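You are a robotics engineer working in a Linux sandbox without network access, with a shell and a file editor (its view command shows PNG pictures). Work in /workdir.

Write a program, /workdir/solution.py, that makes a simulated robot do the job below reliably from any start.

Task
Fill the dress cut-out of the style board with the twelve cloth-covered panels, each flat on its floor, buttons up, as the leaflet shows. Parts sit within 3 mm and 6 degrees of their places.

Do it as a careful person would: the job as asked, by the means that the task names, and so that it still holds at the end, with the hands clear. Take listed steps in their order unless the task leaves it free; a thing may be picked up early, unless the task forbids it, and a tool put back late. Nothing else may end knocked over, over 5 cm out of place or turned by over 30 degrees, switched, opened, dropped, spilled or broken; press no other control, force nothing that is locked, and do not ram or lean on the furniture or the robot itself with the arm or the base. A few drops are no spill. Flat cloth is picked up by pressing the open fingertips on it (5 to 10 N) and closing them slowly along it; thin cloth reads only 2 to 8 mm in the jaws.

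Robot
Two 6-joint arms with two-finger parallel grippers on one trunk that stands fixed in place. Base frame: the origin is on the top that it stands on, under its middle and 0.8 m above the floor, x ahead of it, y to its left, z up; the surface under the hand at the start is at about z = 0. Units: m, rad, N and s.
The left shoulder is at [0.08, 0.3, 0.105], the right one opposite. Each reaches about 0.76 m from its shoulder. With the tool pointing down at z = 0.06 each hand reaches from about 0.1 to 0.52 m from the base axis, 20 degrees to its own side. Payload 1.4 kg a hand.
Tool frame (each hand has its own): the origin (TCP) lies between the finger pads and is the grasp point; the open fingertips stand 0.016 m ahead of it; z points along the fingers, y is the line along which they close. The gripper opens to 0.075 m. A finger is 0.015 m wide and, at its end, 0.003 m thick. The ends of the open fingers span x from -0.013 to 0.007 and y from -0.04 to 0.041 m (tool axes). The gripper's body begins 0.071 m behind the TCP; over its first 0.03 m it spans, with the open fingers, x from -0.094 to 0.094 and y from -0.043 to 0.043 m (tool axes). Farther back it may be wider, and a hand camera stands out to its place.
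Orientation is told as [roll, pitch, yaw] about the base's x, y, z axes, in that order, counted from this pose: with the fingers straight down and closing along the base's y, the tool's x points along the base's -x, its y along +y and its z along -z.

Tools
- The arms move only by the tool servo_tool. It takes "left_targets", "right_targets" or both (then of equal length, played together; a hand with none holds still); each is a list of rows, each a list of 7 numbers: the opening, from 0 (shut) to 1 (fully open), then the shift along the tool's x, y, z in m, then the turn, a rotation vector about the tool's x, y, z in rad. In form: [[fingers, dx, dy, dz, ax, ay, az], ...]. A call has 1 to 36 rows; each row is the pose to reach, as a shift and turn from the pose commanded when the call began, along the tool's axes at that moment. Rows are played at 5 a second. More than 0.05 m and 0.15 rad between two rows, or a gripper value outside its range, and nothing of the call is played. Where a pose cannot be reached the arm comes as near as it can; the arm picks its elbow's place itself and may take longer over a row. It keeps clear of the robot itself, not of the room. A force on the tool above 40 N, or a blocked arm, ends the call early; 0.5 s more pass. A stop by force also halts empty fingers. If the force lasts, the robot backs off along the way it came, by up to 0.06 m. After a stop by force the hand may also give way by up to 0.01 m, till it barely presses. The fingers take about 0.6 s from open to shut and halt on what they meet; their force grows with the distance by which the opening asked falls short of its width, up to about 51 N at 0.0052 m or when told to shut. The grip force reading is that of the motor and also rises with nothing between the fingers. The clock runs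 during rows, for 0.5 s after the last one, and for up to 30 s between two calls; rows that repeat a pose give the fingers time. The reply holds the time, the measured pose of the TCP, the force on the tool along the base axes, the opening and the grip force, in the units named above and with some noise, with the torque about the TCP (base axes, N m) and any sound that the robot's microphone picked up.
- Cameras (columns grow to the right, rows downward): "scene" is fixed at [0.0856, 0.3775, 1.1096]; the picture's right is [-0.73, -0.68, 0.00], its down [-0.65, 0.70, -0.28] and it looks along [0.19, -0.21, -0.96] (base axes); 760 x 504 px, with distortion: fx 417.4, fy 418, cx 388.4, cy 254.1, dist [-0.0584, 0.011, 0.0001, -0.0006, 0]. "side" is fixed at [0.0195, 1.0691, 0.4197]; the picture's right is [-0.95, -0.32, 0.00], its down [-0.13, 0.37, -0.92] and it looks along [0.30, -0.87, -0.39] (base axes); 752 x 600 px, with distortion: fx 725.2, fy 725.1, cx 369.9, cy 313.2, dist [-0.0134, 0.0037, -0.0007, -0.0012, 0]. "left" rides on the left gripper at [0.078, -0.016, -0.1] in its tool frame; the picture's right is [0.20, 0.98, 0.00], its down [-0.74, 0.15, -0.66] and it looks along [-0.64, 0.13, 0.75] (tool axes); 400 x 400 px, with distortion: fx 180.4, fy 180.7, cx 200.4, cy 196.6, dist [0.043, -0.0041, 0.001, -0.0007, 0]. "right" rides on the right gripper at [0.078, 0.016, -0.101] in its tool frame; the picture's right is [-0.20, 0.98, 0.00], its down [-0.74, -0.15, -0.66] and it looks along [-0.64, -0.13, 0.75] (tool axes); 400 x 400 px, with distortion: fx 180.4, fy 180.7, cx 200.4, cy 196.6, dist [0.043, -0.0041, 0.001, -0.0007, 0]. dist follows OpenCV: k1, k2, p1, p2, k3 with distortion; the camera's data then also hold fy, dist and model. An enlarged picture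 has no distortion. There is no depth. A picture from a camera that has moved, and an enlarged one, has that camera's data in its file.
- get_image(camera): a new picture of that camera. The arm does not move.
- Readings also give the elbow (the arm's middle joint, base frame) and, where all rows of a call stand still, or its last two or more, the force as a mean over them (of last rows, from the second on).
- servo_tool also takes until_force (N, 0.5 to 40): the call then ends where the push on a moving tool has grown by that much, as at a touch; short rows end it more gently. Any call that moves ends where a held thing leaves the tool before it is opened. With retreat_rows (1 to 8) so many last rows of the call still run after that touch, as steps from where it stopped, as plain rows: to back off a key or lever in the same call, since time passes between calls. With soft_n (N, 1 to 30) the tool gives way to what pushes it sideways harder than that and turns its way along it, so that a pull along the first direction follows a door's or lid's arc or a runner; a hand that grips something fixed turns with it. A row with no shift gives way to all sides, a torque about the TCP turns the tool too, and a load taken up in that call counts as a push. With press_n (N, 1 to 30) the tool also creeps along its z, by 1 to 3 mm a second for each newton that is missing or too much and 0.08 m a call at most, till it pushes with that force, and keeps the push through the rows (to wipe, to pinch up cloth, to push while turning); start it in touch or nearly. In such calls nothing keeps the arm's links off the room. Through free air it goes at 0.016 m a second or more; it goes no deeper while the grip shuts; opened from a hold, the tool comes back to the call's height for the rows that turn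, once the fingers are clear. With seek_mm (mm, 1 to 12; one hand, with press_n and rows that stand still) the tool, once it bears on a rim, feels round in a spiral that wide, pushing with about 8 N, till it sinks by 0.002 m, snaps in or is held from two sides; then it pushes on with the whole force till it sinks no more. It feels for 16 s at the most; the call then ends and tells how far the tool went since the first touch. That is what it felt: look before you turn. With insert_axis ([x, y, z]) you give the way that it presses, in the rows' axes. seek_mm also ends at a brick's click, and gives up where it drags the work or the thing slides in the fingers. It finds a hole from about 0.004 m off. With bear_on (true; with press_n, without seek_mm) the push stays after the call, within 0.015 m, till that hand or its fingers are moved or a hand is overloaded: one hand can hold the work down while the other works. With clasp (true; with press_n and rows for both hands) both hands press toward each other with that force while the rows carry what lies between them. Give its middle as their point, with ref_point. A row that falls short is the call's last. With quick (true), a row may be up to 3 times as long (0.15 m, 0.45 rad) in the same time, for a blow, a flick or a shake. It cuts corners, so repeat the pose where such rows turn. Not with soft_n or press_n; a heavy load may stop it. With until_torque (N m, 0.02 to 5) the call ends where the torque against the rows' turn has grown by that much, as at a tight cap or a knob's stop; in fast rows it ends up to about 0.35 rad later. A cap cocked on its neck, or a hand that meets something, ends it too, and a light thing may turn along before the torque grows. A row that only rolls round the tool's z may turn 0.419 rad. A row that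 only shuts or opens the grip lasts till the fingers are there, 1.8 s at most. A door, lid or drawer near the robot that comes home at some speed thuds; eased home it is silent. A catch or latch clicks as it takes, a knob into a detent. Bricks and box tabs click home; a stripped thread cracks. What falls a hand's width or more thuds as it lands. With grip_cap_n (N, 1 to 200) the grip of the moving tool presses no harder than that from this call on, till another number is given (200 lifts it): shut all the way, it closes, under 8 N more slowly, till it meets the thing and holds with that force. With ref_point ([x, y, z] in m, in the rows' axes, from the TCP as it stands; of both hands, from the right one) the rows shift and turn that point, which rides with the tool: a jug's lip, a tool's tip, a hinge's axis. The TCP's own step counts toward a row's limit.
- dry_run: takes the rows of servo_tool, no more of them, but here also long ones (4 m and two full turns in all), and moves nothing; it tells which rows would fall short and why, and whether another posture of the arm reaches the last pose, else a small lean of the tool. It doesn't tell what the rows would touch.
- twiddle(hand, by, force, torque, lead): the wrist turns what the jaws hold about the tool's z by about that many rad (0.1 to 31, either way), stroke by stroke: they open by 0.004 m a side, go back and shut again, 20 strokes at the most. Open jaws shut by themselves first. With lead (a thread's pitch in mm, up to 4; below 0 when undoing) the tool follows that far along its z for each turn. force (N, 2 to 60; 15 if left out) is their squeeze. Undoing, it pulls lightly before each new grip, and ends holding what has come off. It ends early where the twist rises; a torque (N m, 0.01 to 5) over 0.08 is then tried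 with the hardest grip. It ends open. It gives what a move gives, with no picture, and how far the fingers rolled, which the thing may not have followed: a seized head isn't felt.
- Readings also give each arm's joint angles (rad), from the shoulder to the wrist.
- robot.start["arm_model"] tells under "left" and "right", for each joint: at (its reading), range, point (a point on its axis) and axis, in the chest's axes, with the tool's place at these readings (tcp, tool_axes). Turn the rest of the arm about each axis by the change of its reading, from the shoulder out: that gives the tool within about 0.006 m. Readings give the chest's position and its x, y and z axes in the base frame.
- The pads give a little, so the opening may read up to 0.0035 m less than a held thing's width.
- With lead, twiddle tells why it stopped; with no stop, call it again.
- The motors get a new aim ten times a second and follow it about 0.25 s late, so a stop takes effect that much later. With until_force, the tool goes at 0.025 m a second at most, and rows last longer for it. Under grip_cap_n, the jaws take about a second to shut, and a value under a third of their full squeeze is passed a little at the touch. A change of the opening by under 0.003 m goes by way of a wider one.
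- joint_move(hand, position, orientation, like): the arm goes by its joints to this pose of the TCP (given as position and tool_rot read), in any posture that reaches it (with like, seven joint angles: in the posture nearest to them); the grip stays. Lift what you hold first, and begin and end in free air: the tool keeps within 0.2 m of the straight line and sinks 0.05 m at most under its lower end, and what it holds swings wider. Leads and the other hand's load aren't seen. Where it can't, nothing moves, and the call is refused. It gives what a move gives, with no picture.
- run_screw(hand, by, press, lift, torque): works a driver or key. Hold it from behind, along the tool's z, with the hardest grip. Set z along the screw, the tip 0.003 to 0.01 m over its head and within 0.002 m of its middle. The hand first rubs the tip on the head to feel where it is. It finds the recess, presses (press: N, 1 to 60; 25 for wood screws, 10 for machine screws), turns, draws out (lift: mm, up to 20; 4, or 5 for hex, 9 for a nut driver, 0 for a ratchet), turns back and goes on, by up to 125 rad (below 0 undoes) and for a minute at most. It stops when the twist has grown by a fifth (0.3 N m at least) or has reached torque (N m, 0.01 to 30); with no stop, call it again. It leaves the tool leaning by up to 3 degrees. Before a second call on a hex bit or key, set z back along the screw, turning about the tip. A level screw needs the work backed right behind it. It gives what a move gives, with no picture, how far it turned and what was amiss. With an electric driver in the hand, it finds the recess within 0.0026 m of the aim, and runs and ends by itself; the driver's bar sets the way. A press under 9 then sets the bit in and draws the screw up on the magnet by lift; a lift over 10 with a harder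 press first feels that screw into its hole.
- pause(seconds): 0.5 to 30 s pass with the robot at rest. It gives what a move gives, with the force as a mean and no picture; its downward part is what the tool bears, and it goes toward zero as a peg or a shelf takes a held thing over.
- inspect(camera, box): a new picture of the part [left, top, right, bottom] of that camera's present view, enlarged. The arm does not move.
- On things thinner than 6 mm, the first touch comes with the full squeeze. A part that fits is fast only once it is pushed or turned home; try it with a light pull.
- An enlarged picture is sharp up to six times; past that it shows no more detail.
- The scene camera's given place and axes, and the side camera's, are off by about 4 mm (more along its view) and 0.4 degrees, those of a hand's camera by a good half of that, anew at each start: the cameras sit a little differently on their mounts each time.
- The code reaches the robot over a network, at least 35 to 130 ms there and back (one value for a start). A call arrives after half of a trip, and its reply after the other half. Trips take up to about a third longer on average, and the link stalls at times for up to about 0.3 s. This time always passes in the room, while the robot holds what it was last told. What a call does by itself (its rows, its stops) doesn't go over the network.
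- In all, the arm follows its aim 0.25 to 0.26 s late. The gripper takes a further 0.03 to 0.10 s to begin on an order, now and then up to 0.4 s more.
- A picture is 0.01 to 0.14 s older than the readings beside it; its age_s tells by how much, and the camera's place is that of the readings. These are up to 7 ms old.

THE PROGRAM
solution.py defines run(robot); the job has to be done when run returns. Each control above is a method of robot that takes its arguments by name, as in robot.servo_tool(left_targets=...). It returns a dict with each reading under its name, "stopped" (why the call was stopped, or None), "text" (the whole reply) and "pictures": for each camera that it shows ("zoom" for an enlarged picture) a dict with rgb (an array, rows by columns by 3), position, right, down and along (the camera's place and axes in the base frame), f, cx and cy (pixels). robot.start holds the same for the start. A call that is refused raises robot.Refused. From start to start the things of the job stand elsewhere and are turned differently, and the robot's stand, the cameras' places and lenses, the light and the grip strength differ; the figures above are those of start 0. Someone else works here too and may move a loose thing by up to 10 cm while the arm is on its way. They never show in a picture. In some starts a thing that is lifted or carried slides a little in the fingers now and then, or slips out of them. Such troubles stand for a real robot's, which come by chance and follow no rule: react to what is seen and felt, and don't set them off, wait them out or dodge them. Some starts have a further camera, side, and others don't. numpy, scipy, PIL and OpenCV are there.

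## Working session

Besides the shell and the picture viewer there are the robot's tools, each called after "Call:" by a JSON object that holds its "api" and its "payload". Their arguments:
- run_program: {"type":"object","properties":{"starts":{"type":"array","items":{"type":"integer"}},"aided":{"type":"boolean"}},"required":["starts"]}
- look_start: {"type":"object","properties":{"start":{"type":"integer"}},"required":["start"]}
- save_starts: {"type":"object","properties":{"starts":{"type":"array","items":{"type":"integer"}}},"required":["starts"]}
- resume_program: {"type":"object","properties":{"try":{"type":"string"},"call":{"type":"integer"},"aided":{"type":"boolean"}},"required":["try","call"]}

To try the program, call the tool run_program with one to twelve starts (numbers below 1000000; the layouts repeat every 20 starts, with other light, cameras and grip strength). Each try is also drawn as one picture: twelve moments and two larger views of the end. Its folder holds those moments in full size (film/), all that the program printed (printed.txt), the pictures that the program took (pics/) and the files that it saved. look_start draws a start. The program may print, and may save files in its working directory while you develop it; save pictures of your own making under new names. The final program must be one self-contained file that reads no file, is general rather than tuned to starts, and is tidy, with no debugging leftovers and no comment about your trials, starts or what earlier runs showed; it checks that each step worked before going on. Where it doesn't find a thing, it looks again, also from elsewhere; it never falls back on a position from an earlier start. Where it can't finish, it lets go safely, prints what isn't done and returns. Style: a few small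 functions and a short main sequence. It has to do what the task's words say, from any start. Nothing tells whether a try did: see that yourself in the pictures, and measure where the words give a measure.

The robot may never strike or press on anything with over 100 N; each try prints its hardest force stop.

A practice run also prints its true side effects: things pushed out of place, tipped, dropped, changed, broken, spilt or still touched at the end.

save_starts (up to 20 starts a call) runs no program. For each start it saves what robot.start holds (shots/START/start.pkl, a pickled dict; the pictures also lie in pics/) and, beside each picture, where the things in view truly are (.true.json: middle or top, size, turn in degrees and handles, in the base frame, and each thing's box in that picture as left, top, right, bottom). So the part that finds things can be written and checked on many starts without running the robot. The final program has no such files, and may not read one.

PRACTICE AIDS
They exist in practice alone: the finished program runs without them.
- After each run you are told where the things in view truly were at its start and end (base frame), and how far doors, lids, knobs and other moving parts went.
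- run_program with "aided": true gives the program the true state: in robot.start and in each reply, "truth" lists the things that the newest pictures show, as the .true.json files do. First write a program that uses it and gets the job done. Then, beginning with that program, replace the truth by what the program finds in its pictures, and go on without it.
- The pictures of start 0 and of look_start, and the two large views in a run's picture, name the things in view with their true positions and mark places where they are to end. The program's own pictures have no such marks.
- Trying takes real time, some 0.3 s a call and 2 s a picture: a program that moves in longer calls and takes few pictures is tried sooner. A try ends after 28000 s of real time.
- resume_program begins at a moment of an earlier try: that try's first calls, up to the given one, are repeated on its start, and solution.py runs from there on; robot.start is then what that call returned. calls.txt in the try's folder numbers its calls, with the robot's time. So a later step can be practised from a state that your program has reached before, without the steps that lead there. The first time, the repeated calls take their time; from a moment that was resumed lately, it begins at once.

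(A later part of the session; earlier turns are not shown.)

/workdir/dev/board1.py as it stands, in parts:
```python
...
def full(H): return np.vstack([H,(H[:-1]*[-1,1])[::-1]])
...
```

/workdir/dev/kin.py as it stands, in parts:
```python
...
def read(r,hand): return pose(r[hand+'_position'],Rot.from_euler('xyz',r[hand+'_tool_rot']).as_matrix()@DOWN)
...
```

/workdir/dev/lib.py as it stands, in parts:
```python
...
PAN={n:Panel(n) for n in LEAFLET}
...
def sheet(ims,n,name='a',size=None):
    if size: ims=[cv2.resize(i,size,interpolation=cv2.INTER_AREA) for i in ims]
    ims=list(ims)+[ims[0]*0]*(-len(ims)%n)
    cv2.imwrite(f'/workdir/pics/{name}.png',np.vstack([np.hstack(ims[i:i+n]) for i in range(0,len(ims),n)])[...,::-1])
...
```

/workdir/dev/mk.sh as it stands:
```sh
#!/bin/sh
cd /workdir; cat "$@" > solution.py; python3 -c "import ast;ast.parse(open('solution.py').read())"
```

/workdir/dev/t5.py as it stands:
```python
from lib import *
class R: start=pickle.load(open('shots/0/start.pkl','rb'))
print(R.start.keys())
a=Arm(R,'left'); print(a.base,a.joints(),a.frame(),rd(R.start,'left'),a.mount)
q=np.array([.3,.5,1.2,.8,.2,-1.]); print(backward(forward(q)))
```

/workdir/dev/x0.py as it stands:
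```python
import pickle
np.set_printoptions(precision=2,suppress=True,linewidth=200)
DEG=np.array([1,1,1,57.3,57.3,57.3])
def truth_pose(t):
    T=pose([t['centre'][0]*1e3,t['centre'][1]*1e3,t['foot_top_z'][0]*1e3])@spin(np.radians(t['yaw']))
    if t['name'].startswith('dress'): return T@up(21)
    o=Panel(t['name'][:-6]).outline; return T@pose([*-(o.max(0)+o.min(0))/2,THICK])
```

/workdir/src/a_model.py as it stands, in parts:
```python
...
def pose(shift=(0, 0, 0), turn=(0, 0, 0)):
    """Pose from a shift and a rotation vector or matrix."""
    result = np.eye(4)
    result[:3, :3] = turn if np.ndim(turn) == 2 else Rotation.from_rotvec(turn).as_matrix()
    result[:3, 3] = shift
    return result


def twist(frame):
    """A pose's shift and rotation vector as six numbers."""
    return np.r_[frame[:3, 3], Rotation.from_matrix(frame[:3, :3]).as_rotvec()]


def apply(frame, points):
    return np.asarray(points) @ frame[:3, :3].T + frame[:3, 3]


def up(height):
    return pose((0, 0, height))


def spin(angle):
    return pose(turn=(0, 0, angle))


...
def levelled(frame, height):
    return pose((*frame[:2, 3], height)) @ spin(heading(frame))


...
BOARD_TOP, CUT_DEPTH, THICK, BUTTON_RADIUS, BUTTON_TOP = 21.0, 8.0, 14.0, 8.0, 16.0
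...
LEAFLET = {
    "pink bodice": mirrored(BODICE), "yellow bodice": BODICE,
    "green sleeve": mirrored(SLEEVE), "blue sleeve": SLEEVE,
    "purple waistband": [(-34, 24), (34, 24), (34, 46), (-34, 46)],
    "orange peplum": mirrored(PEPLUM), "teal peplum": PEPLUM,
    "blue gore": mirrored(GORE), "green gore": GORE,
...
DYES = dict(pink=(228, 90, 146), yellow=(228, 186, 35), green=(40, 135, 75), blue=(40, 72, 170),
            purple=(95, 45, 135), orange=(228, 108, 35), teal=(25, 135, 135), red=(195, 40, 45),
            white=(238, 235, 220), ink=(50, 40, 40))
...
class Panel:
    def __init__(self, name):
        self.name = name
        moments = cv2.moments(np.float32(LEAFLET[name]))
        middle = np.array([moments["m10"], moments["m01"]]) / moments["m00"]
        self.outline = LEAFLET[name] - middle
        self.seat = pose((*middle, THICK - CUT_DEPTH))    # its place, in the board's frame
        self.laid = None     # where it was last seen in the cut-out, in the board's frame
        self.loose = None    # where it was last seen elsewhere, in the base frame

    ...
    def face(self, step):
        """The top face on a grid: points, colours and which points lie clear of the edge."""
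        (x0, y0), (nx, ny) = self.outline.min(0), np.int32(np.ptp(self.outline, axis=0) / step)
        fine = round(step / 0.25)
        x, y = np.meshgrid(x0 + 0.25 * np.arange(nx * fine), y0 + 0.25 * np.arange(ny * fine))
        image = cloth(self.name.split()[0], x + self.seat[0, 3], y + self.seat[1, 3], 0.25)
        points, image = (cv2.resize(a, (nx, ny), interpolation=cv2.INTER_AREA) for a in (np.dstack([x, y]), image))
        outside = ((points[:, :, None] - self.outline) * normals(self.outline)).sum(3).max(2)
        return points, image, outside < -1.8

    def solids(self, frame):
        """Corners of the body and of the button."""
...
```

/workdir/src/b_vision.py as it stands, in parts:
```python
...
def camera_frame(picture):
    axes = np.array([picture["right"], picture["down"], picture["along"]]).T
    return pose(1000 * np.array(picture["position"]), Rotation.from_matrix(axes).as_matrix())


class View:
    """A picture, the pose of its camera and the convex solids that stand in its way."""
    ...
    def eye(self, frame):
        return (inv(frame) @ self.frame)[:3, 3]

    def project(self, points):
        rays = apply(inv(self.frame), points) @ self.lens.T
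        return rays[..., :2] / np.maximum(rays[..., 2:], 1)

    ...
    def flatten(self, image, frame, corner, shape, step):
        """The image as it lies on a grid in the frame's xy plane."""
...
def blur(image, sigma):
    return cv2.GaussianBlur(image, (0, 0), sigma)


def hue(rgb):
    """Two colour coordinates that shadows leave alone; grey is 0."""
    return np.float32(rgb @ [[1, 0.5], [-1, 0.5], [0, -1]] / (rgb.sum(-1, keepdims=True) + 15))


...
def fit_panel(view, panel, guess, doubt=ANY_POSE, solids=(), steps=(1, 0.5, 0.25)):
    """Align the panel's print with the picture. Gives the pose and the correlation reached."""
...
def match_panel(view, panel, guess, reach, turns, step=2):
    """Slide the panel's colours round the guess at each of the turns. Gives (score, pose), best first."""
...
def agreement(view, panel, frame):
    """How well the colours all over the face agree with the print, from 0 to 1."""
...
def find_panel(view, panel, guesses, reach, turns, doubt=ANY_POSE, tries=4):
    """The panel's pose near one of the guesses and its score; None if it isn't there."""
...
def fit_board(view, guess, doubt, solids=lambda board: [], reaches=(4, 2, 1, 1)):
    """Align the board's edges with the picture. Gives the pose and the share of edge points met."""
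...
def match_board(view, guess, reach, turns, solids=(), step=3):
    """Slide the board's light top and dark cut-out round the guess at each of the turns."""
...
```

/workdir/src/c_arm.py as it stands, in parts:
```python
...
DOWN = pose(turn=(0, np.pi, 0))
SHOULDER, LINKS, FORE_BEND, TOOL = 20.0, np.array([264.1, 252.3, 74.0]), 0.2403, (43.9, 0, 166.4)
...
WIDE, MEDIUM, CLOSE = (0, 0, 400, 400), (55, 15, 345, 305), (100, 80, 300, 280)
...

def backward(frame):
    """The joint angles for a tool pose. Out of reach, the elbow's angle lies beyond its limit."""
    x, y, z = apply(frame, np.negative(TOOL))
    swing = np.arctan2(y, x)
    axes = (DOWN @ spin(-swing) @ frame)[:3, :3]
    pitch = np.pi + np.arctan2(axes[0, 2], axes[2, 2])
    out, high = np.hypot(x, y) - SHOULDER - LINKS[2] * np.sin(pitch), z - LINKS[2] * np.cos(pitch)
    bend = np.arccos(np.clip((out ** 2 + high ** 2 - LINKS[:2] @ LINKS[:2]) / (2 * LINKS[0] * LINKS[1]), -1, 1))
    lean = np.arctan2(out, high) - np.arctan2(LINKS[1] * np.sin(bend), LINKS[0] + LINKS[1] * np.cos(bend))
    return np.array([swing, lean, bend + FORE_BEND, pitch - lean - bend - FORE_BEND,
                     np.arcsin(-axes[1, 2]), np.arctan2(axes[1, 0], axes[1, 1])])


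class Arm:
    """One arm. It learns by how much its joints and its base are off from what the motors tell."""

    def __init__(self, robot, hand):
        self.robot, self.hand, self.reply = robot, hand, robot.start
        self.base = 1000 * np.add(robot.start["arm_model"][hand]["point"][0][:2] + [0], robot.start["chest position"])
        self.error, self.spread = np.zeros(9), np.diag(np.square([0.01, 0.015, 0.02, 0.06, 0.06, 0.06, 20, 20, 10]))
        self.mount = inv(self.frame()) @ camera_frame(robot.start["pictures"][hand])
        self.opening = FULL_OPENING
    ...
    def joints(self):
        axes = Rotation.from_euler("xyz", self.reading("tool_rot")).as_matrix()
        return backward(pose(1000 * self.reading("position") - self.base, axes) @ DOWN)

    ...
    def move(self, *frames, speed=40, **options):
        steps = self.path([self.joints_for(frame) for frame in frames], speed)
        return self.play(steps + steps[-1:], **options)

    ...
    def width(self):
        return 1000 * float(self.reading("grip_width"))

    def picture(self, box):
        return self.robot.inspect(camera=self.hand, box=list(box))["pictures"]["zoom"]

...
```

```bash
cd /workdir; cat > dev/t7.py <<'E'
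from lib import *
S,log=pickle.load(open('runs/005_start0/log.pkl','rb'))
c=np.array([320,210,100.]);E=[]
for tag,f,k,r,t in log:
    if tag.startswith('step') or tag=='yaw':
        row=k['left_targets'][0]; c=c+np.array(row[1:4])*[-1000,1000,-1000]
        E.append(np.array(r['left_position'])*1000-c)
E=np.array(E)
for i in range(0,len(E),32): print(E[i:i+32].T.round(1))
print(log[10][3]['text'])
E
python3 dev/t7.py
```

```text
[[-0.1 -0.6  0.4 -0.8 -1.1 -0.7  0.2  0.3 -1.3 -1.5 -2.5 -3.1 -1.6 -2.6 -2.5 -2.2 -1.7 -2.4 -2.2 -3.  -1.4 -1.3 -1.  -0.8 -0.9 -1.1 -0.2  0.8  0.5  0.5  0.3 -0.8]
 [ 0.  -1.  -1.1 -0.6 -0.7 -0.7 -0.6 -0.6  0.4  0.6  0.2  0.3  0.1 -0.6 -0.8 -0.4 -0.4 -0.4 -0.4 -0.4 -1.  -1.3 -1.7 -1.2 -1.6 -0.7 -1.1 -0.9 -1.1 -1.  -1.1 -0.3]
 [-0.1 -0.3  0.1 -0.5 -0.8  0.   0.  -0.1 -0.1 -0.3 -0.3 -0.2  0.5  0.2  0.7 -0.1  0.2  0.4 -0.7 -0.6  0.   0.4  0.2 -0.5 -0.5 -0.6 -0.5 -0.5 -0.4 -0.7 -1.1 -1.1]]
[[-0.5 -1.2 -1.2 -1.2 -0.6 -0.6 -0.4  0.   0.  -0.4 -1.  -1.  -0.9 -0.8 -0.8 -1.  -1.5 -1.5 -1.2 -0.6 -0.8 -1.1 -1.  -1.5 -1.5 -0.7  0.   0.2  0.1 -0.2  0.  -0.6]
 [-0.6 -0.7 -1.7 -1.7 -1.8 -2.1 -1.8 -1.6 -2.1 -1.  -0.8 -0.3  0.5  0.   1.   1.4  0.6  1.3  1.1  0.9  1.1  0.4  1.5  1.   1.1  0.8  0.  -0.5 -1.4 -1.9 -1.1 -1.4]
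 [-0.9 -1.2 -1.2 -0.7 -0.6 -0.7  0.2 -0.1  0.4  0.2 -0.1 -0.2  0.2  0.1  0.1  0.3  0.1  0.1  0.4  0.8  0.4  0.3 -0.1  0.   0.1  0.6  0.6  0.5  0.5  0.2  0.3 -0.3]]
[[-1.7 -1.5 -1.4 -2.5 -2.5 -1.7 -1.1 -2.4 -2.  -2.  -2.  -0.7  0.   0.5  0.5  1.   0.  -0.1  0.2  0.1  0.5  0.9  0.5  0.3  1.1  1.   0.7 -0.4 -0.5 -0.8 -0.7 -1.1]
 [-1.2 -1.  -0.7 -0.5 -0.3 -0.5 -0.8 -0.5 -0.3 -0.5 -0.5 -0.8 -1.2 -1.1 -1.8 -1.4 -1.3 -1.  -1.3 -1.1 -1.1 -1.1 -1.  -1.4 -1.2 -1.4 -0.9 -0.4 -0.4 -0.7 -0.2 -0.4]
 [-0.2  0.8  1.2  0.   0.2  0.7  1.1  0.1  0.6  0.8 -0.3 -0.3 -0.8 -1.4 -1.  -0.8 -1.3 -2.2 -1.6 -1.9 -2.  -2.1 -2.1 -1.6 -1.4 -1.1 -0.3  0.4  1.   1.5  1.7  0.9]]
[[-1.6 -0.8 -0.6  0.  -0.1  0.  -0.3 -0.2 -0.1 -0.1  0.1  0.2  0.3  1.1  0.1  0.2  0.3 -0.1 -0.3 -0.3 -0.1 -0.1 -0.1  0. ]
 [-1.  -0.8 -1.1 -0.2 -0.4  0.   0.2  0.4  0.5  0.7  0.5  0.3  0.5  0.1 -0.1 -0.3 -0.4  0.2 -0.4 -0.5  0.1 -0.7 -0.9 -0.4]
 [ 0.  -0.2  0.1  0.4  0.5  0.5  0.2 -0.1 -0.1  0.   0.   0.   0.1  0.6  0.6  0.5  0.5  0.1 -0.1 -0.3 -0.3 -0.2 -0.1 -0.1]]
t: 8.4
left_position: [0.3152, 0.2094, 0.0995]
left_tool_rot: [-0.002, 0.01, -0.011]
left_force: [5.9, 0.1, 1.6]
left_moment: [-0.04, 0.03, -0.05]
left_grip_width: 0.0186
left_finger_force: 0.0
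left_joint angles: [0.293, 0.168, 0.0, 1.745, 1.237, 1.567, 0.283]
left_elbow: [0.1211, 0.281, 0.365]
right_position: [0.3991, -0.2967, 0.1306]
right_tool_rot: [0.009, -0.007, -0.01]
right_force: [0.3, 0.8, 0.6]
right_moment: [-0.02, -0.02, 0.01]
right_grip_width: 0.075
right_finger_force: 0.1
right_joint angles: [0.003, 0.433, 0.0, 1.272, 1.429, 1.562, 0.014]
right_elbow: [0.191, -0.2999, 0.3449]
left joints allow a turn about the tool's z of: [2.443, -1.745]
chest position: [0.0002, 0.0002, 0.1049]
chest axes: [[1.0, 0.0, 0.0], [0.0, 1.0, 0.0], [0.0, 0.0, 1.0]]
```

```bash
cd /workdir
cat > dev/t8.py <<'E'
from lib import *
import kin
S=pickle.load(open('shots/0/start.pkl','rb'))
for f in glob.glob('shots/*/pics/*.true.json'):
    for t in json.load(open(f))['things']:
        if 'leaf' in t['name']: print(t); break
    else: continue
    break
def ray(p,uv):
    K=np.array([[p['f'],0,p['cx']],[0,p['fy'],p['cy']],[0,0,1]]); x=cv2.undistortPoints(np.float32([[uv]]),K,np.array(p['dist']))[0,0]
    F=camera_frame(p); return F[:3,3],F[:3,:3]@[*x,1]
def tri(a,b):
    A=0;B=0
    for o,d in (ray(S['pictures']['scene'],a),ray(S['pictures']['side'],b)):
        M=np.eye(3)-np.outer(d,d)/(d@d);A=A+M;B=B+M@o
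    return np.linalg.solve(A,B)
print('top left',tri((179,207),(11,149)))
o,d=ray(S['pictures']['side'],(128,376)); print('bottom left',o-d*o[2]/d[2])
o,d=ray(S['pictures']['scene'],(362,178)); print('bottom right',o-d*o[2]/d[2])
o,d=ray(S['pictures']['scene'],(318,89)); print('top right',o-d*(o[2]-266)/d[2])
E
python3 dev/t8.py
```

```text
top left [663.95 428.09 271.64]
bottom left [555.69 420.44   0.  ]
bottom right [523.02  18.27   0.  ]
top right [661.36   4.69 266.  ]
```

```bash
cd /workdir; python3 - <<'E'
s=open('src/c_arm.py').read()
i=s.index('def backward'); j=s.index('class Arm')
s=s[:i]+'''def backward(frames):
    """The joint angles for one or many tool poses. Out of reach, the elbow's lies beyond its limit."""
    x, y, z, _ = (frames @ (*np.negative(TOOL), 1)).T
    swing = np.arctan2(y, x)
    (_, yx, zx, _), (_, yy, zy, _), (_, _, zz, _) = (frames[..., row, :].T for row in range(3))
    aside = np.cos(swing) * frames[..., 1, :].T - np.sin(swing) * frames[..., 0, :].T
    pitch = np.pi - np.arctan2(np.cos(swing) * zx + np.sin(swing) * zy, -zz)
    out, high = np.hypot(x, y) - SHOULDER - LINKS[2] * np.sin(pitch), z - LINKS[2] * np.cos(pitch)
    bend = np.arccos(np.clip((out ** 2 + high ** 2 - LINKS[:2] @ LINKS[:2]) / (2 * LINKS[0] * LINKS[1]), -1, 1))
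    lean = np.arctan2(out, high) - np.arctan2(LINKS[1] * np.sin(bend), LINKS[0] + LINKS[1] * np.cos(bend))
    return np.array([swing, lean, bend + FORE_BEND, pitch - lean - bend - FORE_BEND,
                     np.arcsin(-aside[2]), np.arctan2(aside[0], aside[1])]).T


'''+s[j:]
s=s.replace('''    (_, yx, zx, _), (_, yy, zy, _), (_, _, zz, _) = (frames[..., row, :].T for row in range(3))
    aside = np.cos(swing) * frames[..., 1, :].T - np.sin(swing) * frames[..., 0, :].T
    pitch = np.pi - np.arctan2(np.cos(swing) * zx + np.sin(swing) * zy, -zz)
''','''    ahead, left, upward = (frames[..., row, :].T for row in range(3))
    ahead, aside = np.cos(swing) * ahead + np.sin(swing) * left, np.cos(swing) * left - np.sin(swing) * ahead
    pitch = np.pi - np.arctan2(ahead[2], -upward[2])
''')
open('src/c_arm.py','w').write(s)
E
python3 dev/t5.py | tail -1
cat > src/d_table.py <<'E'

# ---------------------------------------------------------------- finding things

LOOSE_TOP = THICK + 4.5    # between a panel on the table and one on a tray
FLAT = (30, 30, 5, 0.01, 0.01, 0.5)
ALL_ROUND, NEARLY = np.radians(np.arange(0, 360, 8)), np.radians([-10, -5, 0, 5, 10])
SEARCH_CORNER, SEARCH_SIZE, SEARCH_STEP = np.array([0, -550]), np.array([810, 1350]), 3


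class Table:
    """The robot, its arms and where things were last seen."""

    def __init__(self, robot):
        self.robot, self.arms = robot, [Arm(robot, hand) for hand in ("left", "right")]
        self.panels = [Panel(name) for name in LEAFLET]
        self.board = self.leaflet = None

    def laid(self, board):
        """The solids of the panels in the cut-out."""
        return [solid for p in self.panels if p.laid is not None for solid in p.solids(board @ p.laid)]

    def look(self, frame=None, radius=100):
        """The scene camera's view of a place, or of everything."""
        whole = View(self.robot.start["pictures"]["scene"])
        size = np.array(whole.rgb.shape[1::-1])
        box = np.r_[0, 0, size]
        if frame is not None:
            half = radius * whole.lens[0, 0] / apply(inv(whole.frame), frame[:3, 3])[2]
            middle = np.clip(whole.project(frame[:3, 3]), half, size - half)
            box = np.r_[middle - half, middle + half]
        return View(self.robot.inspect(camera="scene", box=np.int32(box).tolist())["pictures"]["zoom"])


def find_board(table):
    """Look for the board with the scene camera: where it was, then all over the table."""
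    for anywhere in (False, True):
        guess = table.board
        if anywhere:
            middle = pose((*(SEARCH_CORNER + SEARCH_SIZE / 2), BOARD_TOP))
            guess = match_board(table.look(), middle, 390, np.radians(np.arange(0, 360, 4)))
        if guess is not None:
            frame, share = fit_board(table.look(guess, 210), guess, FLAT, table.laid, (8, 4, 2, 1, 1))
            log('board scene', anywhere, share, twist(frame) * DEG)
            if share > 0.4:
                table.board = levelled(frame, BOARD_TOP)
                return True
    return False


def colour_spots(overview, panel, count=8):
    """The places on the table that look most like the panel's ground colour."""
    shape = SEARCH_SIZE[::-1] // SEARCH_STEP
    colours = hue(overview.flatten(overview.rgb, up(LOOSE_TOP), SEARCH_CORNER, shape, SEARCH_STEP))
    likeness = blur(np.exp(-np.square(colours - hue(np.array(DYES[panel.colour]))).sum(2) / 0.02), 3)
    for _ in range(count):
        place = cv2.minMaxLoc(likeness)[3]
        cv2.circle(likeness, place, 11, 0, -1)
        yield pose((*(SEARCH_CORNER + SEARCH_STEP * np.array(place)), LOOSE_TOP))


def find_loose(table, panels):
    """Look for the panels with the scene camera."""
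    overview = table.look()
    for panel in panels:
        for spot in colour_spots(overview, panel):
            panel.loose, score = find_panel(table.look(spot), panel, [spot], 36, ALL_ROUND)
            if panel.loose is not None:
                break
E
sed -i 's/        self.name = name$/        self.name, self.colour = name, name.split()[0]/; s/cloth(self.name.split()\[0\],/cloth(self.colour,/' src/a_model.py
cat >> dev/x0.py <<'E'
import time
def log(*a):
    with open('log.txt','a') as f: print(*[round(x,2) if isinstance(x,float) else x for x in a],file=f)
E
cat > dev/x3.py <<'E'
def run(robot):
    t=Table(robot); out=[]; fing=[]
    for a,sw in zip(t.arms,(1.75,-.9)):
        a.opening=40
        a.move(pose(a.base*(1,1,0))@spin(sw)@pose((270,0,120))@DOWN)
        print([l for l in a.reply['text'].split('\n') if 'allow' in l or 'short' in l],a.reply['stopped'],a.joints())
        fing.append((a.hand,a.picture(CLOSE),a.frame(),a.width()))
    print(find_board(t))
    r=robot.get_image(camera='scene'); T={x['name']:x for x in r['truth']}
    ov=t.look(); views=[]
    for p in t.panels:
        x=T.get(p.name+' panel')
        if x is None: print('hidden',p.name); continue
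        v=t.look(truth_pose(x)); v.rgb=np.uint8(v.rgb); views.append((p.name,v))
    ov.rgb=np.uint8(ov.rgb)
    pickle.dump((T,ov,views,t.board,fing),open('survey.pkl','wb'))
E
dev/mk.sh src/*.py dev/x0.py dev/x3.py
```

```text
[ 0.3  0.5  1.2  0.8  0.2 -1. ]
```

Call:
{"api": "run_program", "payload": {"starts": [0,2,3,9,15,16], "aided": true}}

```text
start 0: the program crashed; ended at 17 s after 21 calls; force stops 0; side effects: none; picture: runs/011_start0/film.png
truly, at the start (base frame, m): dress style board middle [0.332, 0.21, 0.011], turned -90.0 degrees; pink bodice panel middle [0.426, 0.008, 0.024], turned -84.0 degrees; yellow bodice panel middle [0.174, 0.598, 0.015], turned -106.0 degrees; green sleeve panel middle [0.468, -0.25, 0.015], turned -177.0 degrees; blue sleeve panel middle [0.358, 0.414, 0.024], turned 96.0 degrees; purple waistband panel middle [0.279, 0.401, 0.024], turned -51.0 degrees; orange peplum panel middle [0.43, -0.078, 0.024], turned -10.0 degrees; teal peplum panel middle [0.365, 0.591, 0.015], turned -37.0 degrees; blue gore panel middle [0.23, -0.082, 0.024], turned -100.0 degrees; red gore panel middle [0.325, 0.01, 0.024], turned -78.0 degrees; green gore panel middle [0.439, 0.406, 0.024], turned -85.0 degrees; yellow flounce panel middle [0.424, 0.498, 0.024], turned -5.0 degrees; pink flounce panel middle [0.228, 0.006, 0.024], turned 174.0 degrees; yellow tailor chalk middle [0.326, -0.312, 0.004], turned -70.0 degrees; pattern weight middle [0.33, -0.43, 0.02], turned -90.0 degrees; first panel board middle [0.332, 0.457, 0.007], turned -90.0 degrees
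truly, at the end (base frame, m): dress style board middle [0.332, 0.21, 0.011], turned -90.0 degrees; pink bodice panel middle [0.426, 0.008, 0.024], turned -84.0 degrees; yellow bodice panel middle [0.174, 0.598, 0.015], turned -106.0 degrees; green sleeve panel middle [0.468, -0.25, 0.015], turned -177.0 degrees; blue sleeve panel middle [0.358, 0.414, 0.024], turned 96.0 degrees; purple waistband panel middle [0.279, 0.401, 0.024], turned -51.0 degrees; orange peplum panel middle [0.43, -0.078, 0.024], turned -10.0 degrees; teal peplum panel middle [0.365, 0.591, 0.015], turned -37.0 degrees; blue gore panel middle [0.23, -0.082, 0.024], turned -100.0 degrees; red gore panel middle [0.325, 0.01, 0.024], turned -78.0 degrees; green gore panel middle [0.439, 0.406, 0.024], turned -85.0 degrees; yellow flounce panel middle [0.424, 0.498, 0.024], turned -5.0 degrees; pink flounce panel middle [0.228, 0.006, 0.024], turned 174.0 degrees; pattern weight middle [0.35, -0.515, 0.02], turned -90.0 degrees; pattern weight middle [0.33, -0.43, 0.02], turned -90.0 degrees; green tape measure middle [0.206, -0.36, 0.002], its own corners [[0.167, -0.297, 0.0], [0.221, -0.268, 0.0], [0.203, -0.273, 0.0], [0.149, -0.303, 0.0]], 97% lying open
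["left joints allow a turn about the tool's z of: [2.094, -2.094]"] None [ 1.75  0.16  1.68  1.31 -0.   -0.  ]
["right joints allow a turn about the tool's z of: [2.094, -2.094]"] None [-0.9   0.16  1.68  1.31  0.    0.01]
True
Traceback (most recent call last):
  File "solution.py", line 611, in run
    pickle.dump((T,ov,views,t.board,fing),open('survey.pkl','wb'))
    ~~~~~~~~~~~^^^^^^^^^^^^^^^^^^^^^^^^^^^^^^^^^^^^^^^^^^^^^^^^^^^
_pickle.PicklingError: Can't pickle <class '<run_path>.View'>: import of module '<run_path>' failed

start 2: the program crashed; ended at 13 s after 20 calls; force stops 0; side effects: none; picture: runs/011_start2/film.png
truly, at the start (base frame, m): dress style board middle [0.382, 0.11, 0.011], turned -90.0 degrees; pink bodice panel middle [0.476, -0.092, 0.024], turned -84.0 degrees; yellow bodice panel middle [0.29, 0.31, 0.024], turned -98.0 degrees; green sleeve panel middle [0.379, -0.175, 0.024], turned -55.0 degrees; blue sleeve panel middle [0.333, 0.484, 0.015], turned -124.0 degrees; purple waistband panel middle [0.674, 0.417, 0.015], turned 37.0 degrees; orange peplum panel middle [0.44, -0.31, 0.015], turned 137.0 degrees; teal peplum panel middle [0.276, 0.396, 0.024], turned -165.0 degrees; blue gore panel middle [0.28, -0.182, 0.024], turned -100.0 degrees; red gore panel middle [0.375, -0.09, 0.024], turned -78.0 degrees; green gore panel middle [0.489, 0.306, 0.024], turned -85.0 degrees; yellow flounce panel middle [0.474, 0.398, 0.024], turned -5.0 degrees; pink flounce panel middle [0.278, -0.094, 0.024], turned 174.0 degrees; first panel board middle [0.382, 0.357, 0.007], turned -90.0 degrees; yellow tailor chalk middle [0.376, -0.412, 0.004], turned -70.0 degrees; second panel board middle [0.382, -0.137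, 0.007], turned -90.0 degrees
truly, at the end (base frame, m): dress style board middle [0.382, 0.11, 0.011], turned -90.0 degrees; pink bodice panel middle [0.476, -0.092, 0.024], turned -84.0 degrees; yellow bodice panel middle [0.29, 0.31, 0.024], turned -98.0 degrees; green sleeve panel middle [0.379, -0.175, 0.024], turned -55.0 degrees; blue sleeve panel middle [0.333, 0.484, 0.015], turned -124.0 degrees; purple waistband panel middle [0.674, 0.417, 0.015], turned 37.0 degrees; orange peplum panel middle [0.44, -0.31, 0.015], turned 137.0 degrees; teal peplum panel middle [0.276, 0.396, 0.024], turned -165.0 degrees; blue gore panel middle [0.28, -0.182, 0.024], turned -100.0 degrees; red gore panel middle [0.375, -0.09, 0.024], turned -78.0 degrees; green gore panel middle [0.489, 0.306, 0.024], turned -85.0 degrees; yellow flounce panel middle [0.474, 0.398, 0.024], turned -5.0 degrees; pink flounce panel middle [0.278, -0.094, 0.024], turned 174.0 degrees; green tape measure middle [0.256, -0.46, 0.002], its own corners [[0.217, -0.397, 0.0], [0.271, -0.368, 0.0], [0.253, -0.373, 0.0], [0.199, -0.403, 0.0]], 97% lying open; pattern weight middle [0.38, -0.53, 0.02], turned -90.0 degrees; yellow tailor chalk middle [0.376, -0.412, 0.004], turned -70.0 degrees
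["left joints allow a turn about the tool's z of: [2.094, -2.094]"] None [ 1.75  0.16  1.67  1.32 -0.    0.01]
["right joints allow a turn about the tool's z of: [2.094, -2.094]"] None [-0.9   0.17  1.66  1.32  0.    0.  ]
True
Traceback (most recent call last):
  File "solution.py", line 611, in run
    pickle.dump((T,ov,views,t.board,fing),open('survey.pkl','wb'))
    ~~~~~~~~~~~^^^^^^^^^^^^^^^^^^^^^^^^^^^^^^^^^^^^^^^^^^^^^^^^^^^
_pickle.PicklingError: Can't pickle <class '<run_path>.View'>: import of module '<run_path>' failed

start 3: the program crashed; ended at 16 s after 21 calls; force stops 0; side effects: none; picture: runs/011_start3/film.png
truly, at the start (base frame, m): dress style board middle [0.332, 0.21, 0.011], turned -90.0 degrees; pink bodice panel middle [0.426, 0.008, 0.024], turned -84.0 degrees; yellow bodice panel middle [0.272, 0.394, 0.024], turned 93.0 degrees; green sleeve panel middle [0.402, -0.209, 0.015], turned -179.0 degrees; blue sleeve panel middle [0.425, 0.59, 0.015], turned -157.0 degrees; purple waistband panel middle [0.238, 0.527, 0.024], turned -10.0 degrees; orange peplum panel middle [0.619, -0.173, 0.015], turned -126.0 degrees; teal peplum panel middle [0.442, 0.412, 0.024], turned 23.0 degrees; blue gore panel middle [0.23, -0.082, 0.024], turned -100.0 degrees; red gore panel middle [0.322, -0.084, 0.024], turned -174.0 degrees; green gore panel middle [0.253, 0.584, 0.015], turned -89.0 degrees; yellow flounce panel middle [0.424, 0.498, 0.024], turned -5.0 degrees; pink flounce panel middle [0.228, 0.006, 0.024], turned 174.0 degrees; yellow tailor chalk middle [0.326, -0.312, 0.004], turned -70.0 degrees; pattern weight middle [0.33, -0.43, 0.02], turned -90.0 degrees; first panel board middle [0.332, 0.457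, 0.007], turned -90.0 degrees
truly, at the end (base frame, m): dress style board middle [0.332, 0.21, 0.011], turned -90.0 degrees; pink bodice panel middle [0.426, 0.008, 0.024], turned -84.0 degrees; yellow bodice panel middle [0.272, 0.394, 0.024], turned 93.0 degrees; green sleeve panel middle [0.402, -0.209, 0.015], turned -179.0 degrees; blue sleeve panel middle [0.425, 0.59, 0.015], turned -157.0 degrees; purple waistband panel middle [0.238, 0.527, 0.024], turned -10.0 degrees; orange peplum panel middle [0.619, -0.173, 0.015], turned -126.0 degrees; teal peplum panel middle [0.442, 0.412, 0.024], turned 23.0 degrees; blue gore panel middle [0.23, -0.082, 0.024], turned -100.0 degrees; red gore panel middle [0.322, -0.084, 0.024], turned -174.0 degrees; green gore panel middle [0.253, 0.584, 0.015], turned -89.0 degrees; yellow flounce panel middle [0.424, 0.498, 0.024], turned -5.0 degrees; pink flounce panel middle [0.228, 0.006, 0.024], turned 174.0 degrees; pattern weight middle [0.35, -0.515, 0.02], turned -90.0 degrees; pattern weight middle [0.33, -0.43, 0.02], turned -90.0 degrees; green tape measure middle [0.206, -0.36, 0.002], its own corners [[0.167, -0.297, 0.0], [0.221, -0.268, 0.0], [0.203, -0.273, 0.0], [0.149, -0.303, 0.0]], 97% lying open
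["left joints allow a turn about the tool's z of: [2.094, -2.094]"] None [ 1.75  0.16  1.67  1.31 -0.    0.  ]
["right joints allow a turn about the tool's z of: [2.094, -2.094]"] None [-0.9   0.16  1.67  1.32  0.01 -0.  ]
True
Traceback (most recent call last):
  File "solution.py", line 611, in run
    pickle.dump((T,ov,views,t.board,fing),open('survey.pkl','wb'))
    ~~~~~~~~~~~^^^^^^^^^^^^^^^^^^^^^^^^^^^^^^^^^^^^^^^^^^^^^^^^^^^
_pickle.PicklingError: Can't pickle <class '<run_path>.View'>: import of module '<run_path>' failed

start 9: the program crashed; ended at 12 s after 20 calls; force stops 0; side effects: none; picture: runs/011_start9/film.png
truly, at the start (base frame, m): dress style board middle [0.382, 0.21, 0.011], turned -90.0 degrees; pink bodice panel middle [0.558, -0.219, 0.015], turned -61.0 degrees; yellow bodice panel middle [0.333, 0.599, 0.015], turned -57.0 degrees; green sleeve panel middle [0.381, -0.07, 0.024], turned -110.0 degrees; blue sleeve panel middle [0.383, 0.497, 0.024], turned -115.0 degrees; purple waistband panel middle [0.668, 0.553, 0.015], turned -79.0 degrees; orange peplum panel middle [0.424, -0.186, 0.015], turned -82.0 degrees; teal peplum panel middle [0.264, 0.417, 0.024], turned 146.0 degrees; blue gore panel middle [0.27, -0.081, 0.024], turned -100.0 degrees; red gore panel middle [0.474, 0.016, 0.024], turned 136.0 degrees; green gore panel middle [0.489, 0.406, 0.024], turned -85.0 degrees; yellow flounce panel middle [0.474, 0.498, 0.024], turned -5.0 degrees; pink flounce panel middle [0.269, 0.007, 0.024], turned 174.0 degrees; yellow tailor chalk middle [0.376, -0.312, 0.004], turned -70.0 degrees; pattern weight middle [0.38, -0.43, 0.02], turned -90.0 degrees; first panel board middle [0.382, 0.457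, 0.007], turned -90.0 degrees
truly, at the end (base frame, m): dress style board middle [0.382, 0.21, 0.011], turned -90.0 degrees; pink bodice panel middle [0.558, -0.219, 0.015], turned -61.0 degrees; yellow bodice panel middle [0.333, 0.599, 0.015], turned -57.0 degrees; green sleeve panel middle [0.381, -0.07, 0.024], turned -110.0 degrees; blue sleeve panel middle [0.383, 0.497, 0.024], turned -115.0 degrees; purple waistband panel middle [0.668, 0.553, 0.015], turned -79.0 degrees; orange peplum panel middle [0.424, -0.186, 0.015], turned -82.0 degrees; teal peplum panel middle [0.264, 0.417, 0.024], turned 146.0 degrees; blue gore panel middle [0.27, -0.081, 0.024], turned -100.0 degrees; red gore panel middle [0.474, 0.016, 0.024], turned 136.0 degrees; green gore panel middle [0.489, 0.406, 0.024], turned -85.0 degrees; yellow flounce panel middle [0.474, 0.498, 0.024], turned -5.0 degrees; pink flounce panel middle [0.269, 0.007, 0.024], turned 174.0 degrees; green tape measure middle [0.256, -0.36, 0.002], its own corners [[0.217, -0.297, 0.0], [0.271, -0.268, 0.0], [0.253, -0.273, 0.0], [0.199, -0.303, 0.0]], 97% lying open; pattern weight middle [0.4, -0.515, 0.02], turned -90.0 degrees; pattern weight middle [0.38, -0.43, 0.02], turned -90.0 degrees
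["left joints allow a turn about the tool's z of: [2.094, -2.094]"] None [ 1.75  0.16  1.68  1.31 -0.    0.01]
["right joints allow a turn about the tool's z of: [2.094, -2.094]"] None [-0.9   0.16  1.67  1.31  0.    0.01]
True
Traceback (most recent call last):
  File "solution.py", line 611, in run
    pickle.dump((T,ov,views,t.board,fing),open('survey.pkl','wb'))
    ~~~~~~~~~~~^^^^^^^^^^^^^^^^^^^^^^^^^^^^^^^^^^^^^^^^^^^^^^^^^^^
_pickle.PicklingError: Can't pickle <class '<run_path>.View'>: import of module '<run_path>' failed

start 15: the program crashed; ended at 14 s after 20 calls; force stops 0; side effects: none; picture: runs/011_start15/film.png
truly, at the start (base frame, m): dress style board middle [0.332, 0.21, 0.011], turned -90.0 degrees; pink bodice panel middle [0.426, 0.008, 0.024], turned -84.0 degrees; yellow bodice panel middle [0.414, 0.582, 0.015], turned 88.0 degrees; green sleeve panel middle [0.329, -0.075, 0.024], turned -55.0 degrees; blue sleeve panel middle [0.333, 0.497, 0.024], turned -115.0 degrees; purple waistband panel middle [0.26, 0.411, 0.024], turned -29.0 degrees; orange peplum panel middle [0.43, -0.078, 0.024], turned -10.0 degrees; teal peplum panel middle [0.127, 0.424, 0.015], turned -166.0 degrees; blue gore panel middle [0.23, -0.082, 0.024], turned -100.0 degrees; red gore panel middle [0.495, -0.224, 0.015], turned 94.0 degrees; green gore panel middle [0.439, 0.406, 0.024], turned -85.0 degrees; yellow flounce panel middle [0.424, 0.498, 0.024], turned -5.0 degrees; pink flounce panel middle [0.228, 0.006, 0.024], turned 174.0 degrees; yellow tailor chalk middle [0.326, -0.312, 0.004], turned -70.0 degrees; first panel board middle [0.332, 0.457, 0.007], turned -90.0 degrees; pattern weight middle [0.33, -0.43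, 0.02], turned -90.0 degrees
truly, at the end (base frame, m): dress style board middle [0.332, 0.21, 0.011], turned -90.0 degrees; pink bodice panel middle [0.426, 0.008, 0.024], turned -84.0 degrees; yellow bodice panel middle [0.414, 0.582, 0.015], turned 88.0 degrees; green sleeve panel middle [0.329, -0.075, 0.024], turned -55.0 degrees; blue sleeve panel middle [0.333, 0.497, 0.024], turned -115.0 degrees; purple waistband panel middle [0.26, 0.411, 0.024], turned -29.0 degrees; orange peplum panel middle [0.43, -0.078, 0.024], turned -10.0 degrees; teal peplum panel middle [0.127, 0.424, 0.015], turned -166.0 degrees; blue gore panel middle [0.23, -0.082, 0.024], turned -100.0 degrees; red gore panel middle [0.495, -0.224, 0.015], turned 94.0 degrees; green gore panel middle [0.439, 0.406, 0.024], turned -85.0 degrees; yellow flounce panel middle [0.424, 0.498, 0.024], turned -5.0 degrees; pink flounce panel middle [0.228, 0.006, 0.024], turned 174.0 degrees; pattern weight middle [0.35, -0.515, 0.02], turned -90.0 degrees; pattern weight middle [0.33, -0.43, 0.02], turned -90.0 degrees; green tape measure middle [0.206, -0.36, 0.002], its own corners [[0.167, -0.297, 0.0], [0.221, -0.268, 0.0], [0.203, -0.273, 0.0], [0.149, -0.303, 0.0]], 97% lying open
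["left joints allow a turn about the tool's z of: [2.094, -2.094]"] None [ 1.74  0.16  1.67  1.32 -0.01  0.01]
["right joints allow a turn about the tool's z of: [2.094, -2.094]"] None [-0.9   0.16  1.67  1.31  0.    0.  ]
True
Traceback (most recent call last):
  File "solution.py", line 611, in run
    pickle.dump((T,ov,views,t.board,fing),open('survey.pkl','wb'))
    ~~~~~~~~~~~^^^^^^^^^^^^^^^^^^^^^^^^^^^^^^^^^^^^^^^^^^^^^^^^^^^
_pickle.PicklingError: Can't pickle <class '<run_path>.View'>: import of module '<run_path>' failed

start 16: the program crashed; ended at 17 s after 21 calls; force stops 0; side effects: none; picture: runs/011_start16/film.png
truly, at the start (base frame, m): dress style board middle [0.332, 0.21, 0.011], turned -90.0 degrees; pink bodice panel middle [0.439, -0.04, 0.024], turned 101.0 degrees; yellow bodice panel middle [0.24, 0.41, 0.024], turned -98.0 degrees; green sleeve panel middle [0.245, -0.082, 0.024], turned -47.0 degrees; blue sleeve panel middle [0.137, 0.439, 0.015], turned -174.0 degrees; purple waistband panel middle [0.34, 0.407, 0.024], turned -10.0 degrees; orange peplum panel middle [0.361, -0.214, 0.015], turned 109.0 degrees; teal peplum panel middle [0.212, 0.602, 0.015], turned -151.0 degrees; blue gore panel middle [0.13, -0.039, 0.015], turned 4.0 degrees; red gore panel middle [0.325, 0.01, 0.024], turned -78.0 degrees; green gore panel middle [0.312, 0.598, 0.015], turned 76.0 degrees; yellow flounce panel middle [0.45, 0.42, 0.024], turned 74.0 degrees; pink flounce panel middle [0.228, 0.006, 0.024], turned 174.0 degrees; yellow tailor chalk middle [0.326, -0.312, 0.004], turned -70.0 degrees; pattern weight middle [0.33, -0.43, 0.02], turned -90.0 degrees; first panel board middle [0.332, 0.457, 0.007],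 turned -90.0 degrees
truly, at the end (base frame, m): dress style board middle [0.332, 0.21, 0.011], turned -90.0 degrees; pink bodice panel middle [0.439, -0.04, 0.024], turned 101.0 degrees; yellow bodice panel middle [0.24, 0.41, 0.024], turned -98.0 degrees; green sleeve panel middle [0.245, -0.082, 0.024], turned -47.0 degrees; blue sleeve panel middle [0.137, 0.439, 0.015], turned -174.0 degrees; purple waistband panel middle [0.34, 0.407, 0.024], turned -10.0 degrees; orange peplum panel middle [0.361, -0.214, 0.015], turned 109.0 degrees; teal peplum panel middle [0.212, 0.602, 0.015], turned -151.0 degrees; blue gore panel middle [0.13, -0.039, 0.015], turned 4.0 degrees; red gore panel middle [0.325, 0.01, 0.024], turned -78.0 degrees; green gore panel middle [0.312, 0.598, 0.015], turned 76.0 degrees; yellow flounce panel middle [0.45, 0.42, 0.024], turned 74.0 degrees; pink flounce panel middle [0.228, 0.006, 0.024], turned 174.0 degrees; pattern weight middle [0.35, -0.515, 0.02], turned -90.0 degrees; pattern weight middle [0.33, -0.43, 0.02], turned -90.0 degrees; green tape measure middle [0.206, -0.36, 0.002], its own corners [[0.167, -0.297, 0.0], [0.221, -0.268, 0.0], [0.203, -0.273, 0.0], [0.149, -0.303, 0.0]], 97% lying open
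["left joints allow a turn about the tool's z of: [2.094, -2.094]"] None [ 1.75  0.16  1.68  1.31 -0.   -0.  ]
["right joints allow a turn about the tool's z of: [2.094, -2.094]"] None [-0.89  0.16  1.67  1.32  0.01  0.01]
True
Traceback (most recent call last):
  File "solution.py", line 611, in run
    pickle.dump((T,ov,views,t.board,fing),open('survey.pkl','wb'))
    ~~~~~~~~~~~^^^^^^^^^^^^^^^^^^^^^^^^^^^^^^^^^^^^^^^^^^^^^^^^^^^
_pickle.PicklingError: Can't pickle <class '<run_path>.View'>: import of module '<run_path>' failed
```

```bash
cd /workdir; ls runs/011_start0/pics; cat runs/011_start0/pics/*05*.json | head -c 700; echo; cat runs/011*/log.txt; head -30 runs/011_start0/calls.txt
```

```text
000_left.json
000_left.png
000_right.json
000_right.png
000_scene.json
000_scene.png
000_side.json
000_side.png
004_zoom.json
004_zoom.png
007_zoom.json
007_zoom.png
008_zoom.json
008_zoom.png
009_zoom.json
009_zoom.png
010_scene.json
010_scene.png
011_zoom.json
011_zoom.png
012_zoom.json
012_zoom.png
013_zoom.json
013_zoom.png
014_zoom.json
014_zoom.png
015_zoom.json
015_zoom.png
016_zoom.json
016_zoom.png
017_zoom.json
017_zoom.png
018_zoom.json
018_zoom.png
019_zoom.json
019_zoom.png
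020_zoom.json
020_zoom.png
021_zoom.json
021_zoom.png
022_zoom.json
022_zoom.png
023_zoom.json
023_zoom.png

board scene True 0.89 [327.42 219.3   20.56   0.14   0.14 -89.87]
board scene True 0.83 [334.   214.35  23.92   0.16   0.25 -90.04]
board scene True 0.82 [334.37 196.98  24.11  -0.01  -0.74 -90.19]
board scene True 0.79 [385.17 115.9   18.49   0.45  -0.04 -89.84]
board scene True 0.85 [332.77 208.54  13.81  -0.48  -0.23 -90.06]
board scene True 0.82 [383.21 201.24  17.57   0.01  -0.64 -89.78]
1 7.9 s servo_tool
2 9.1 s servo_tool
3 9.2 s inspect
4 14.8 s servo_tool
5 14.9 s inspect
6 15.0 s inspect
7 15.7 s inspect
8 15.9 s get_image
9 16.0 s inspect
10 16.1 s inspect
11 16.2 s inspect
12 16.4 s inspect
13 16.5 s inspect
14 16.6 s inspect
15 16.7 s inspect
16 16.8 s inspect
17 16.9 s inspect
18 17.0 s inspect
19 17.1 s inspect
20 17.2 s inspect
21 17.3 s inspectcat: 'runs/011_start0/pics/*05*.json': No such file or directory
```

```bash
cd /workdir; cat runs/011_start0/pics/012_zoom.json; cat >> dev/lib.py <<'E'
def log(*a): print(*a)
def load(f):
    p=json.load(open(f[:-4]+'.json')); p['rgb']=cv2.imread(f)[...,::-1].copy(); return p
def truths(s):
    T={}
    for f in glob.glob(f'/workdir/shots/{s%20}/pics/*.true.json'):
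        for t in json.load(open(f))['things']:
            if 'size' in t: T[t['name']]=t
    return T
E
cat > dev/t9.py <<'E'
from lib import *
ims=[]
for d in sorted(glob.glob('runs/011*')):
    s=int(d.split('start')[1]); T=truths(s); F=sorted(glob.glob(d+'/pics/*zoom.png'))
    ov=View(load(F[-13])); ims.append(np.uint8(ov.rgb)); R=[]
    for p,f in zip(PAN.values(),F[-12:]):
        v=View(load(f)); o,a=v.frame[:3,3],v.frame[:3,2]; c=o+a*(18-o[2])/a[2]
        spots=list(colour_spots(ov,p)); ds=[norm(x[:2,3]-c[:2]) for x in spots]; k=int(np.argmin(ds)); t=time.time()
        fr,sc=find_panel(v,p,[spots[k]],36,ALL_ROUND); t=time.time()-t
        wrong=0
        if fr is not None:
            for _,g in match_panel(v,p,fr,36,np.radians(np.arange(40,320,8)))[:3]:
                f2,s2=fit_panel(v,p,g,steps=(2,1,.5)); wrong=max(wrong,s2*agreement(v,p,f2))
        twin=0
        for q in PAN.values():
            if q is not p and q.colour==p.colour:
                for _,g in match_panel(v,q,spots[k],36,ALL_ROUND)[:4]:
                    f2,s2=fit_panel(v,q,g,steps=(2,1,.5)); twin=max(twin,s2*agreement(v,q,f2))
        e=twist(inv(truth_pose(T[p.name+' panel']))@fr)*DEG if fr is not None and p.name+' panel' in T else np.full(6,np.nan)
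        R.append([k,ds[k],sc,wrong,twin,e[2],np.hypot(*e[3:5]),e[5],t])
    print(d); print(np.array(R).T)
sheet(ims,2)
E
python3 dev/t9.py
```

```text
{"position": [0.0856, 0.3775, 1.1096], "right": [-0.7345, -0.6786, 0.0], "down": [-0.6508, 0.7044, -0.2835], "along": [0.1924, -0.2082, -0.959], "f": 2998.8, "cx": 375.5, "cy": 699.2, "age_s": 0.024}runs/011_start0
[[  5.     3.     2.     5.     4.     3.     4.     5.     2.     7.     3.     5.  ]
 [123.36 365.89 335.32 197.37 221.45 235.86 368.19 197.37 335.32 109.17 365.89 123.36]
 [  0.6    0.6    0.6    0.6    0.6    0.98   0.6    0.98   0.6    0.6    0.98   0.95]
 [  0.     0.     0.     0.     0.     0.49   0.     0.86   0.     0.     0.19   0.63]
 [  0.     0.     0.     0.     0.     0.     0.     0.51   0.     0.     0.35   0.36]
 [   nan    nan    nan    nan    nan  -3.43    nan  -2.58    nan    nan   5.09  -1.87]
 [   nan    nan    nan    nan    nan   0.48    nan   0.39    nan    nan   0.88   0.16]
 [   nan    nan    nan    nan    nan   0.16    nan   0.17    nan    nan   0.2    0.14]
 [  0.85   0.26   0.24   0.24   0.23   0.6    0.24   0.49   0.23   0.67   0.8    0.69]]
runs/011_start15
[[  4.     3.     2.     7.     5.     6.     6.     7.     2.     5.     3.     4.  ]
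 [ 86.42 377.52 301.64 168.49 191.14 166.92 290.87 168.49 301.64 302.22 377.52  86.42]
 [  0.94   0.6    0.6    0.6    0.6    0.98   0.6    0.99   0.6    0.96   0.6    0.6 ]
 [  0.64   0.     0.     0.     0.     0.42   0.     0.86   0.     0.16   0.     0.  ]
 [  0.27   0.     0.03   0.     0.     0.     0.     0.47   0.     0.     0.     0.  ]
 [  1.73    nan    nan    nan    nan   2.07    nan   2.4     nan   0.55    nan    nan]
 [  0.42    nan    nan    nan    nan   0.37    nan   0.37    nan   0.91    nan    nan]
 [  0.      nan    nan    nan    nan  -0.01    nan   0.      nan  -0.16    nan    nan]
 [  0.71   0.31   0.39   0.26   0.23   0.62   0.27   0.62   0.28   0.63   0.3    0.42]]
runs/011_start16
[[  5.     5.     7.     7.     3.     3.     2.     7.     7.     5.     5.     5.  ]
 [137.05 246.03 337.89 218.95 248.79 251.17 430.78 218.95 337.89 117.71 246.03 137.05]
 [  0.6    0.98   0.6    0.6    0.6    0.6    0.98   0.99   0.6    0.98   0.6    0.94]
 [  0.     0.25   0.     0.     0.     0.     0.58   0.94   0.     0.43   0.     0.62]
 [  0.     0.41   0.     0.     0.     0.     0.     0.56   0.     0.     0.     0.35]
 [   nan  -0.77    nan    nan    nan    nan  -0.44   3.3     nan   5.07    nan   5.38]
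 [   nan   0.73    nan    nan    nan    nan   0.74   0.56    nan   0.59    nan   0.61]
 [   nan  -0.25    nan    nan    nan    nan  -0.39   0.17    nan  -0.13    nan  -0.19]
 [  0.71   0.79   0.94   0.28   0.25   0.26   0.63   0.6    0.27   0.51   0.7    0.64]]
runs/011_start2
[[  7.     4.     5.     5.     3.     5.     0.     5.     5.     2.     4.     7.  ]
 [171.18 234.16 392.31 252.47 275.77 156.71 339.48 252.47 392.31 136.64 234.16 171.18]
 [  0.6    0.98   0.6    0.6    0.6    0.6    0.99   0.98   0.6    0.98   0.6    0.96]
 [  0.     0.23   0.     0.     0.     0.     0.51   0.87   0.     0.42   0.     0.63]
 [  0.     0.41   0.     0.     0.     0.     0.     0.5    0.     0.     0.     0.36]
 [   nan   0.98    nan    nan    nan    nan   1.62  -1.52    nan  -0.85    nan   0.58]
 [   nan   0.14    nan    nan    nan    nan   0.05   0.61    nan   0.39    nan   0.38]
 [   nan   0.12    nan    nan    nan    nan   0.14   0.22    nan   0.19    nan   0.18]
 [  0.36   0.63   0.32   0.3    0.28   0.29   0.55   0.55   0.27   0.57   0.48   0.57]]
runs/011_start3
[[  2.     4.     1.     4.     4.     6.     3.     4.     1.     2.     4.     2.  ]
 [167.39 228.56 359.09 249.07 248.52 221.99 241.3  249.07 359.09 142.57 228.56 167.39]
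 [  0.6    0.97   0.6    0.6    0.6    0.6    0.98   0.97   0.6    0.6    0.6    0.92]
 [  0.     0.23   0.     0.     0.     0.     0.56   0.84   0.     0.     0.     0.58]
 [  0.     0.29   0.04   0.     0.     0.     0.     0.37   0.     0.     0.     0.29]
 [   nan  -5.13    nan    nan    nan    nan  -5.12  -6.17    nan    nan    nan  -4.85]
 [   nan   0.61    nan    nan    nan    nan   1.26   0.05    nan    nan    nan   0.21]
 [   nan  -0.07    nan    nan    nan    nan  -0.41  -0.02    nan    nan    nan  -0.03]
 [  0.8    0.61   0.41   0.28   0.24   0.25   0.56   0.58   0.27   0.72   0.56   0.61]]
runs/011_start9
[[  5.     7.     2.     5.     4.     5.     3.     5.     2.     2.     7.     5.  ]
 [137.88 350.7  348.96 216.15 240.19 149.53 267.02 216.15 348.96 120.84 350.7  137.88]
 [  0.6    0.6    0.6    0.6    0.6    0.6    0.99   0.98   0.6    0.98   0.98   0.94]
 [  0.     0.     0.     0.     0.     0.     0.55   0.86   0.     0.2    0.2    0.64]
 [  0.     0.     0.     0.     0.     0.     0.     0.49   0.     0.     0.37   0.36]
 [   nan    nan    nan    nan    nan    nan  -3.03  -0.9     nan  -0.64  -2.52  -0.17]
 [   nan    nan    nan    nan    nan    nan   0.49   0.36    nan   0.05   0.18   0.35]
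 [   nan    nan    nan    nan    nan    nan   0.35   0.23    nan  -0.19   0.25   0.17]
 [  0.27   0.26   0.59   0.24   0.21   0.51   0.5    0.5    0.25   0.47   0.57   0.74]]
```

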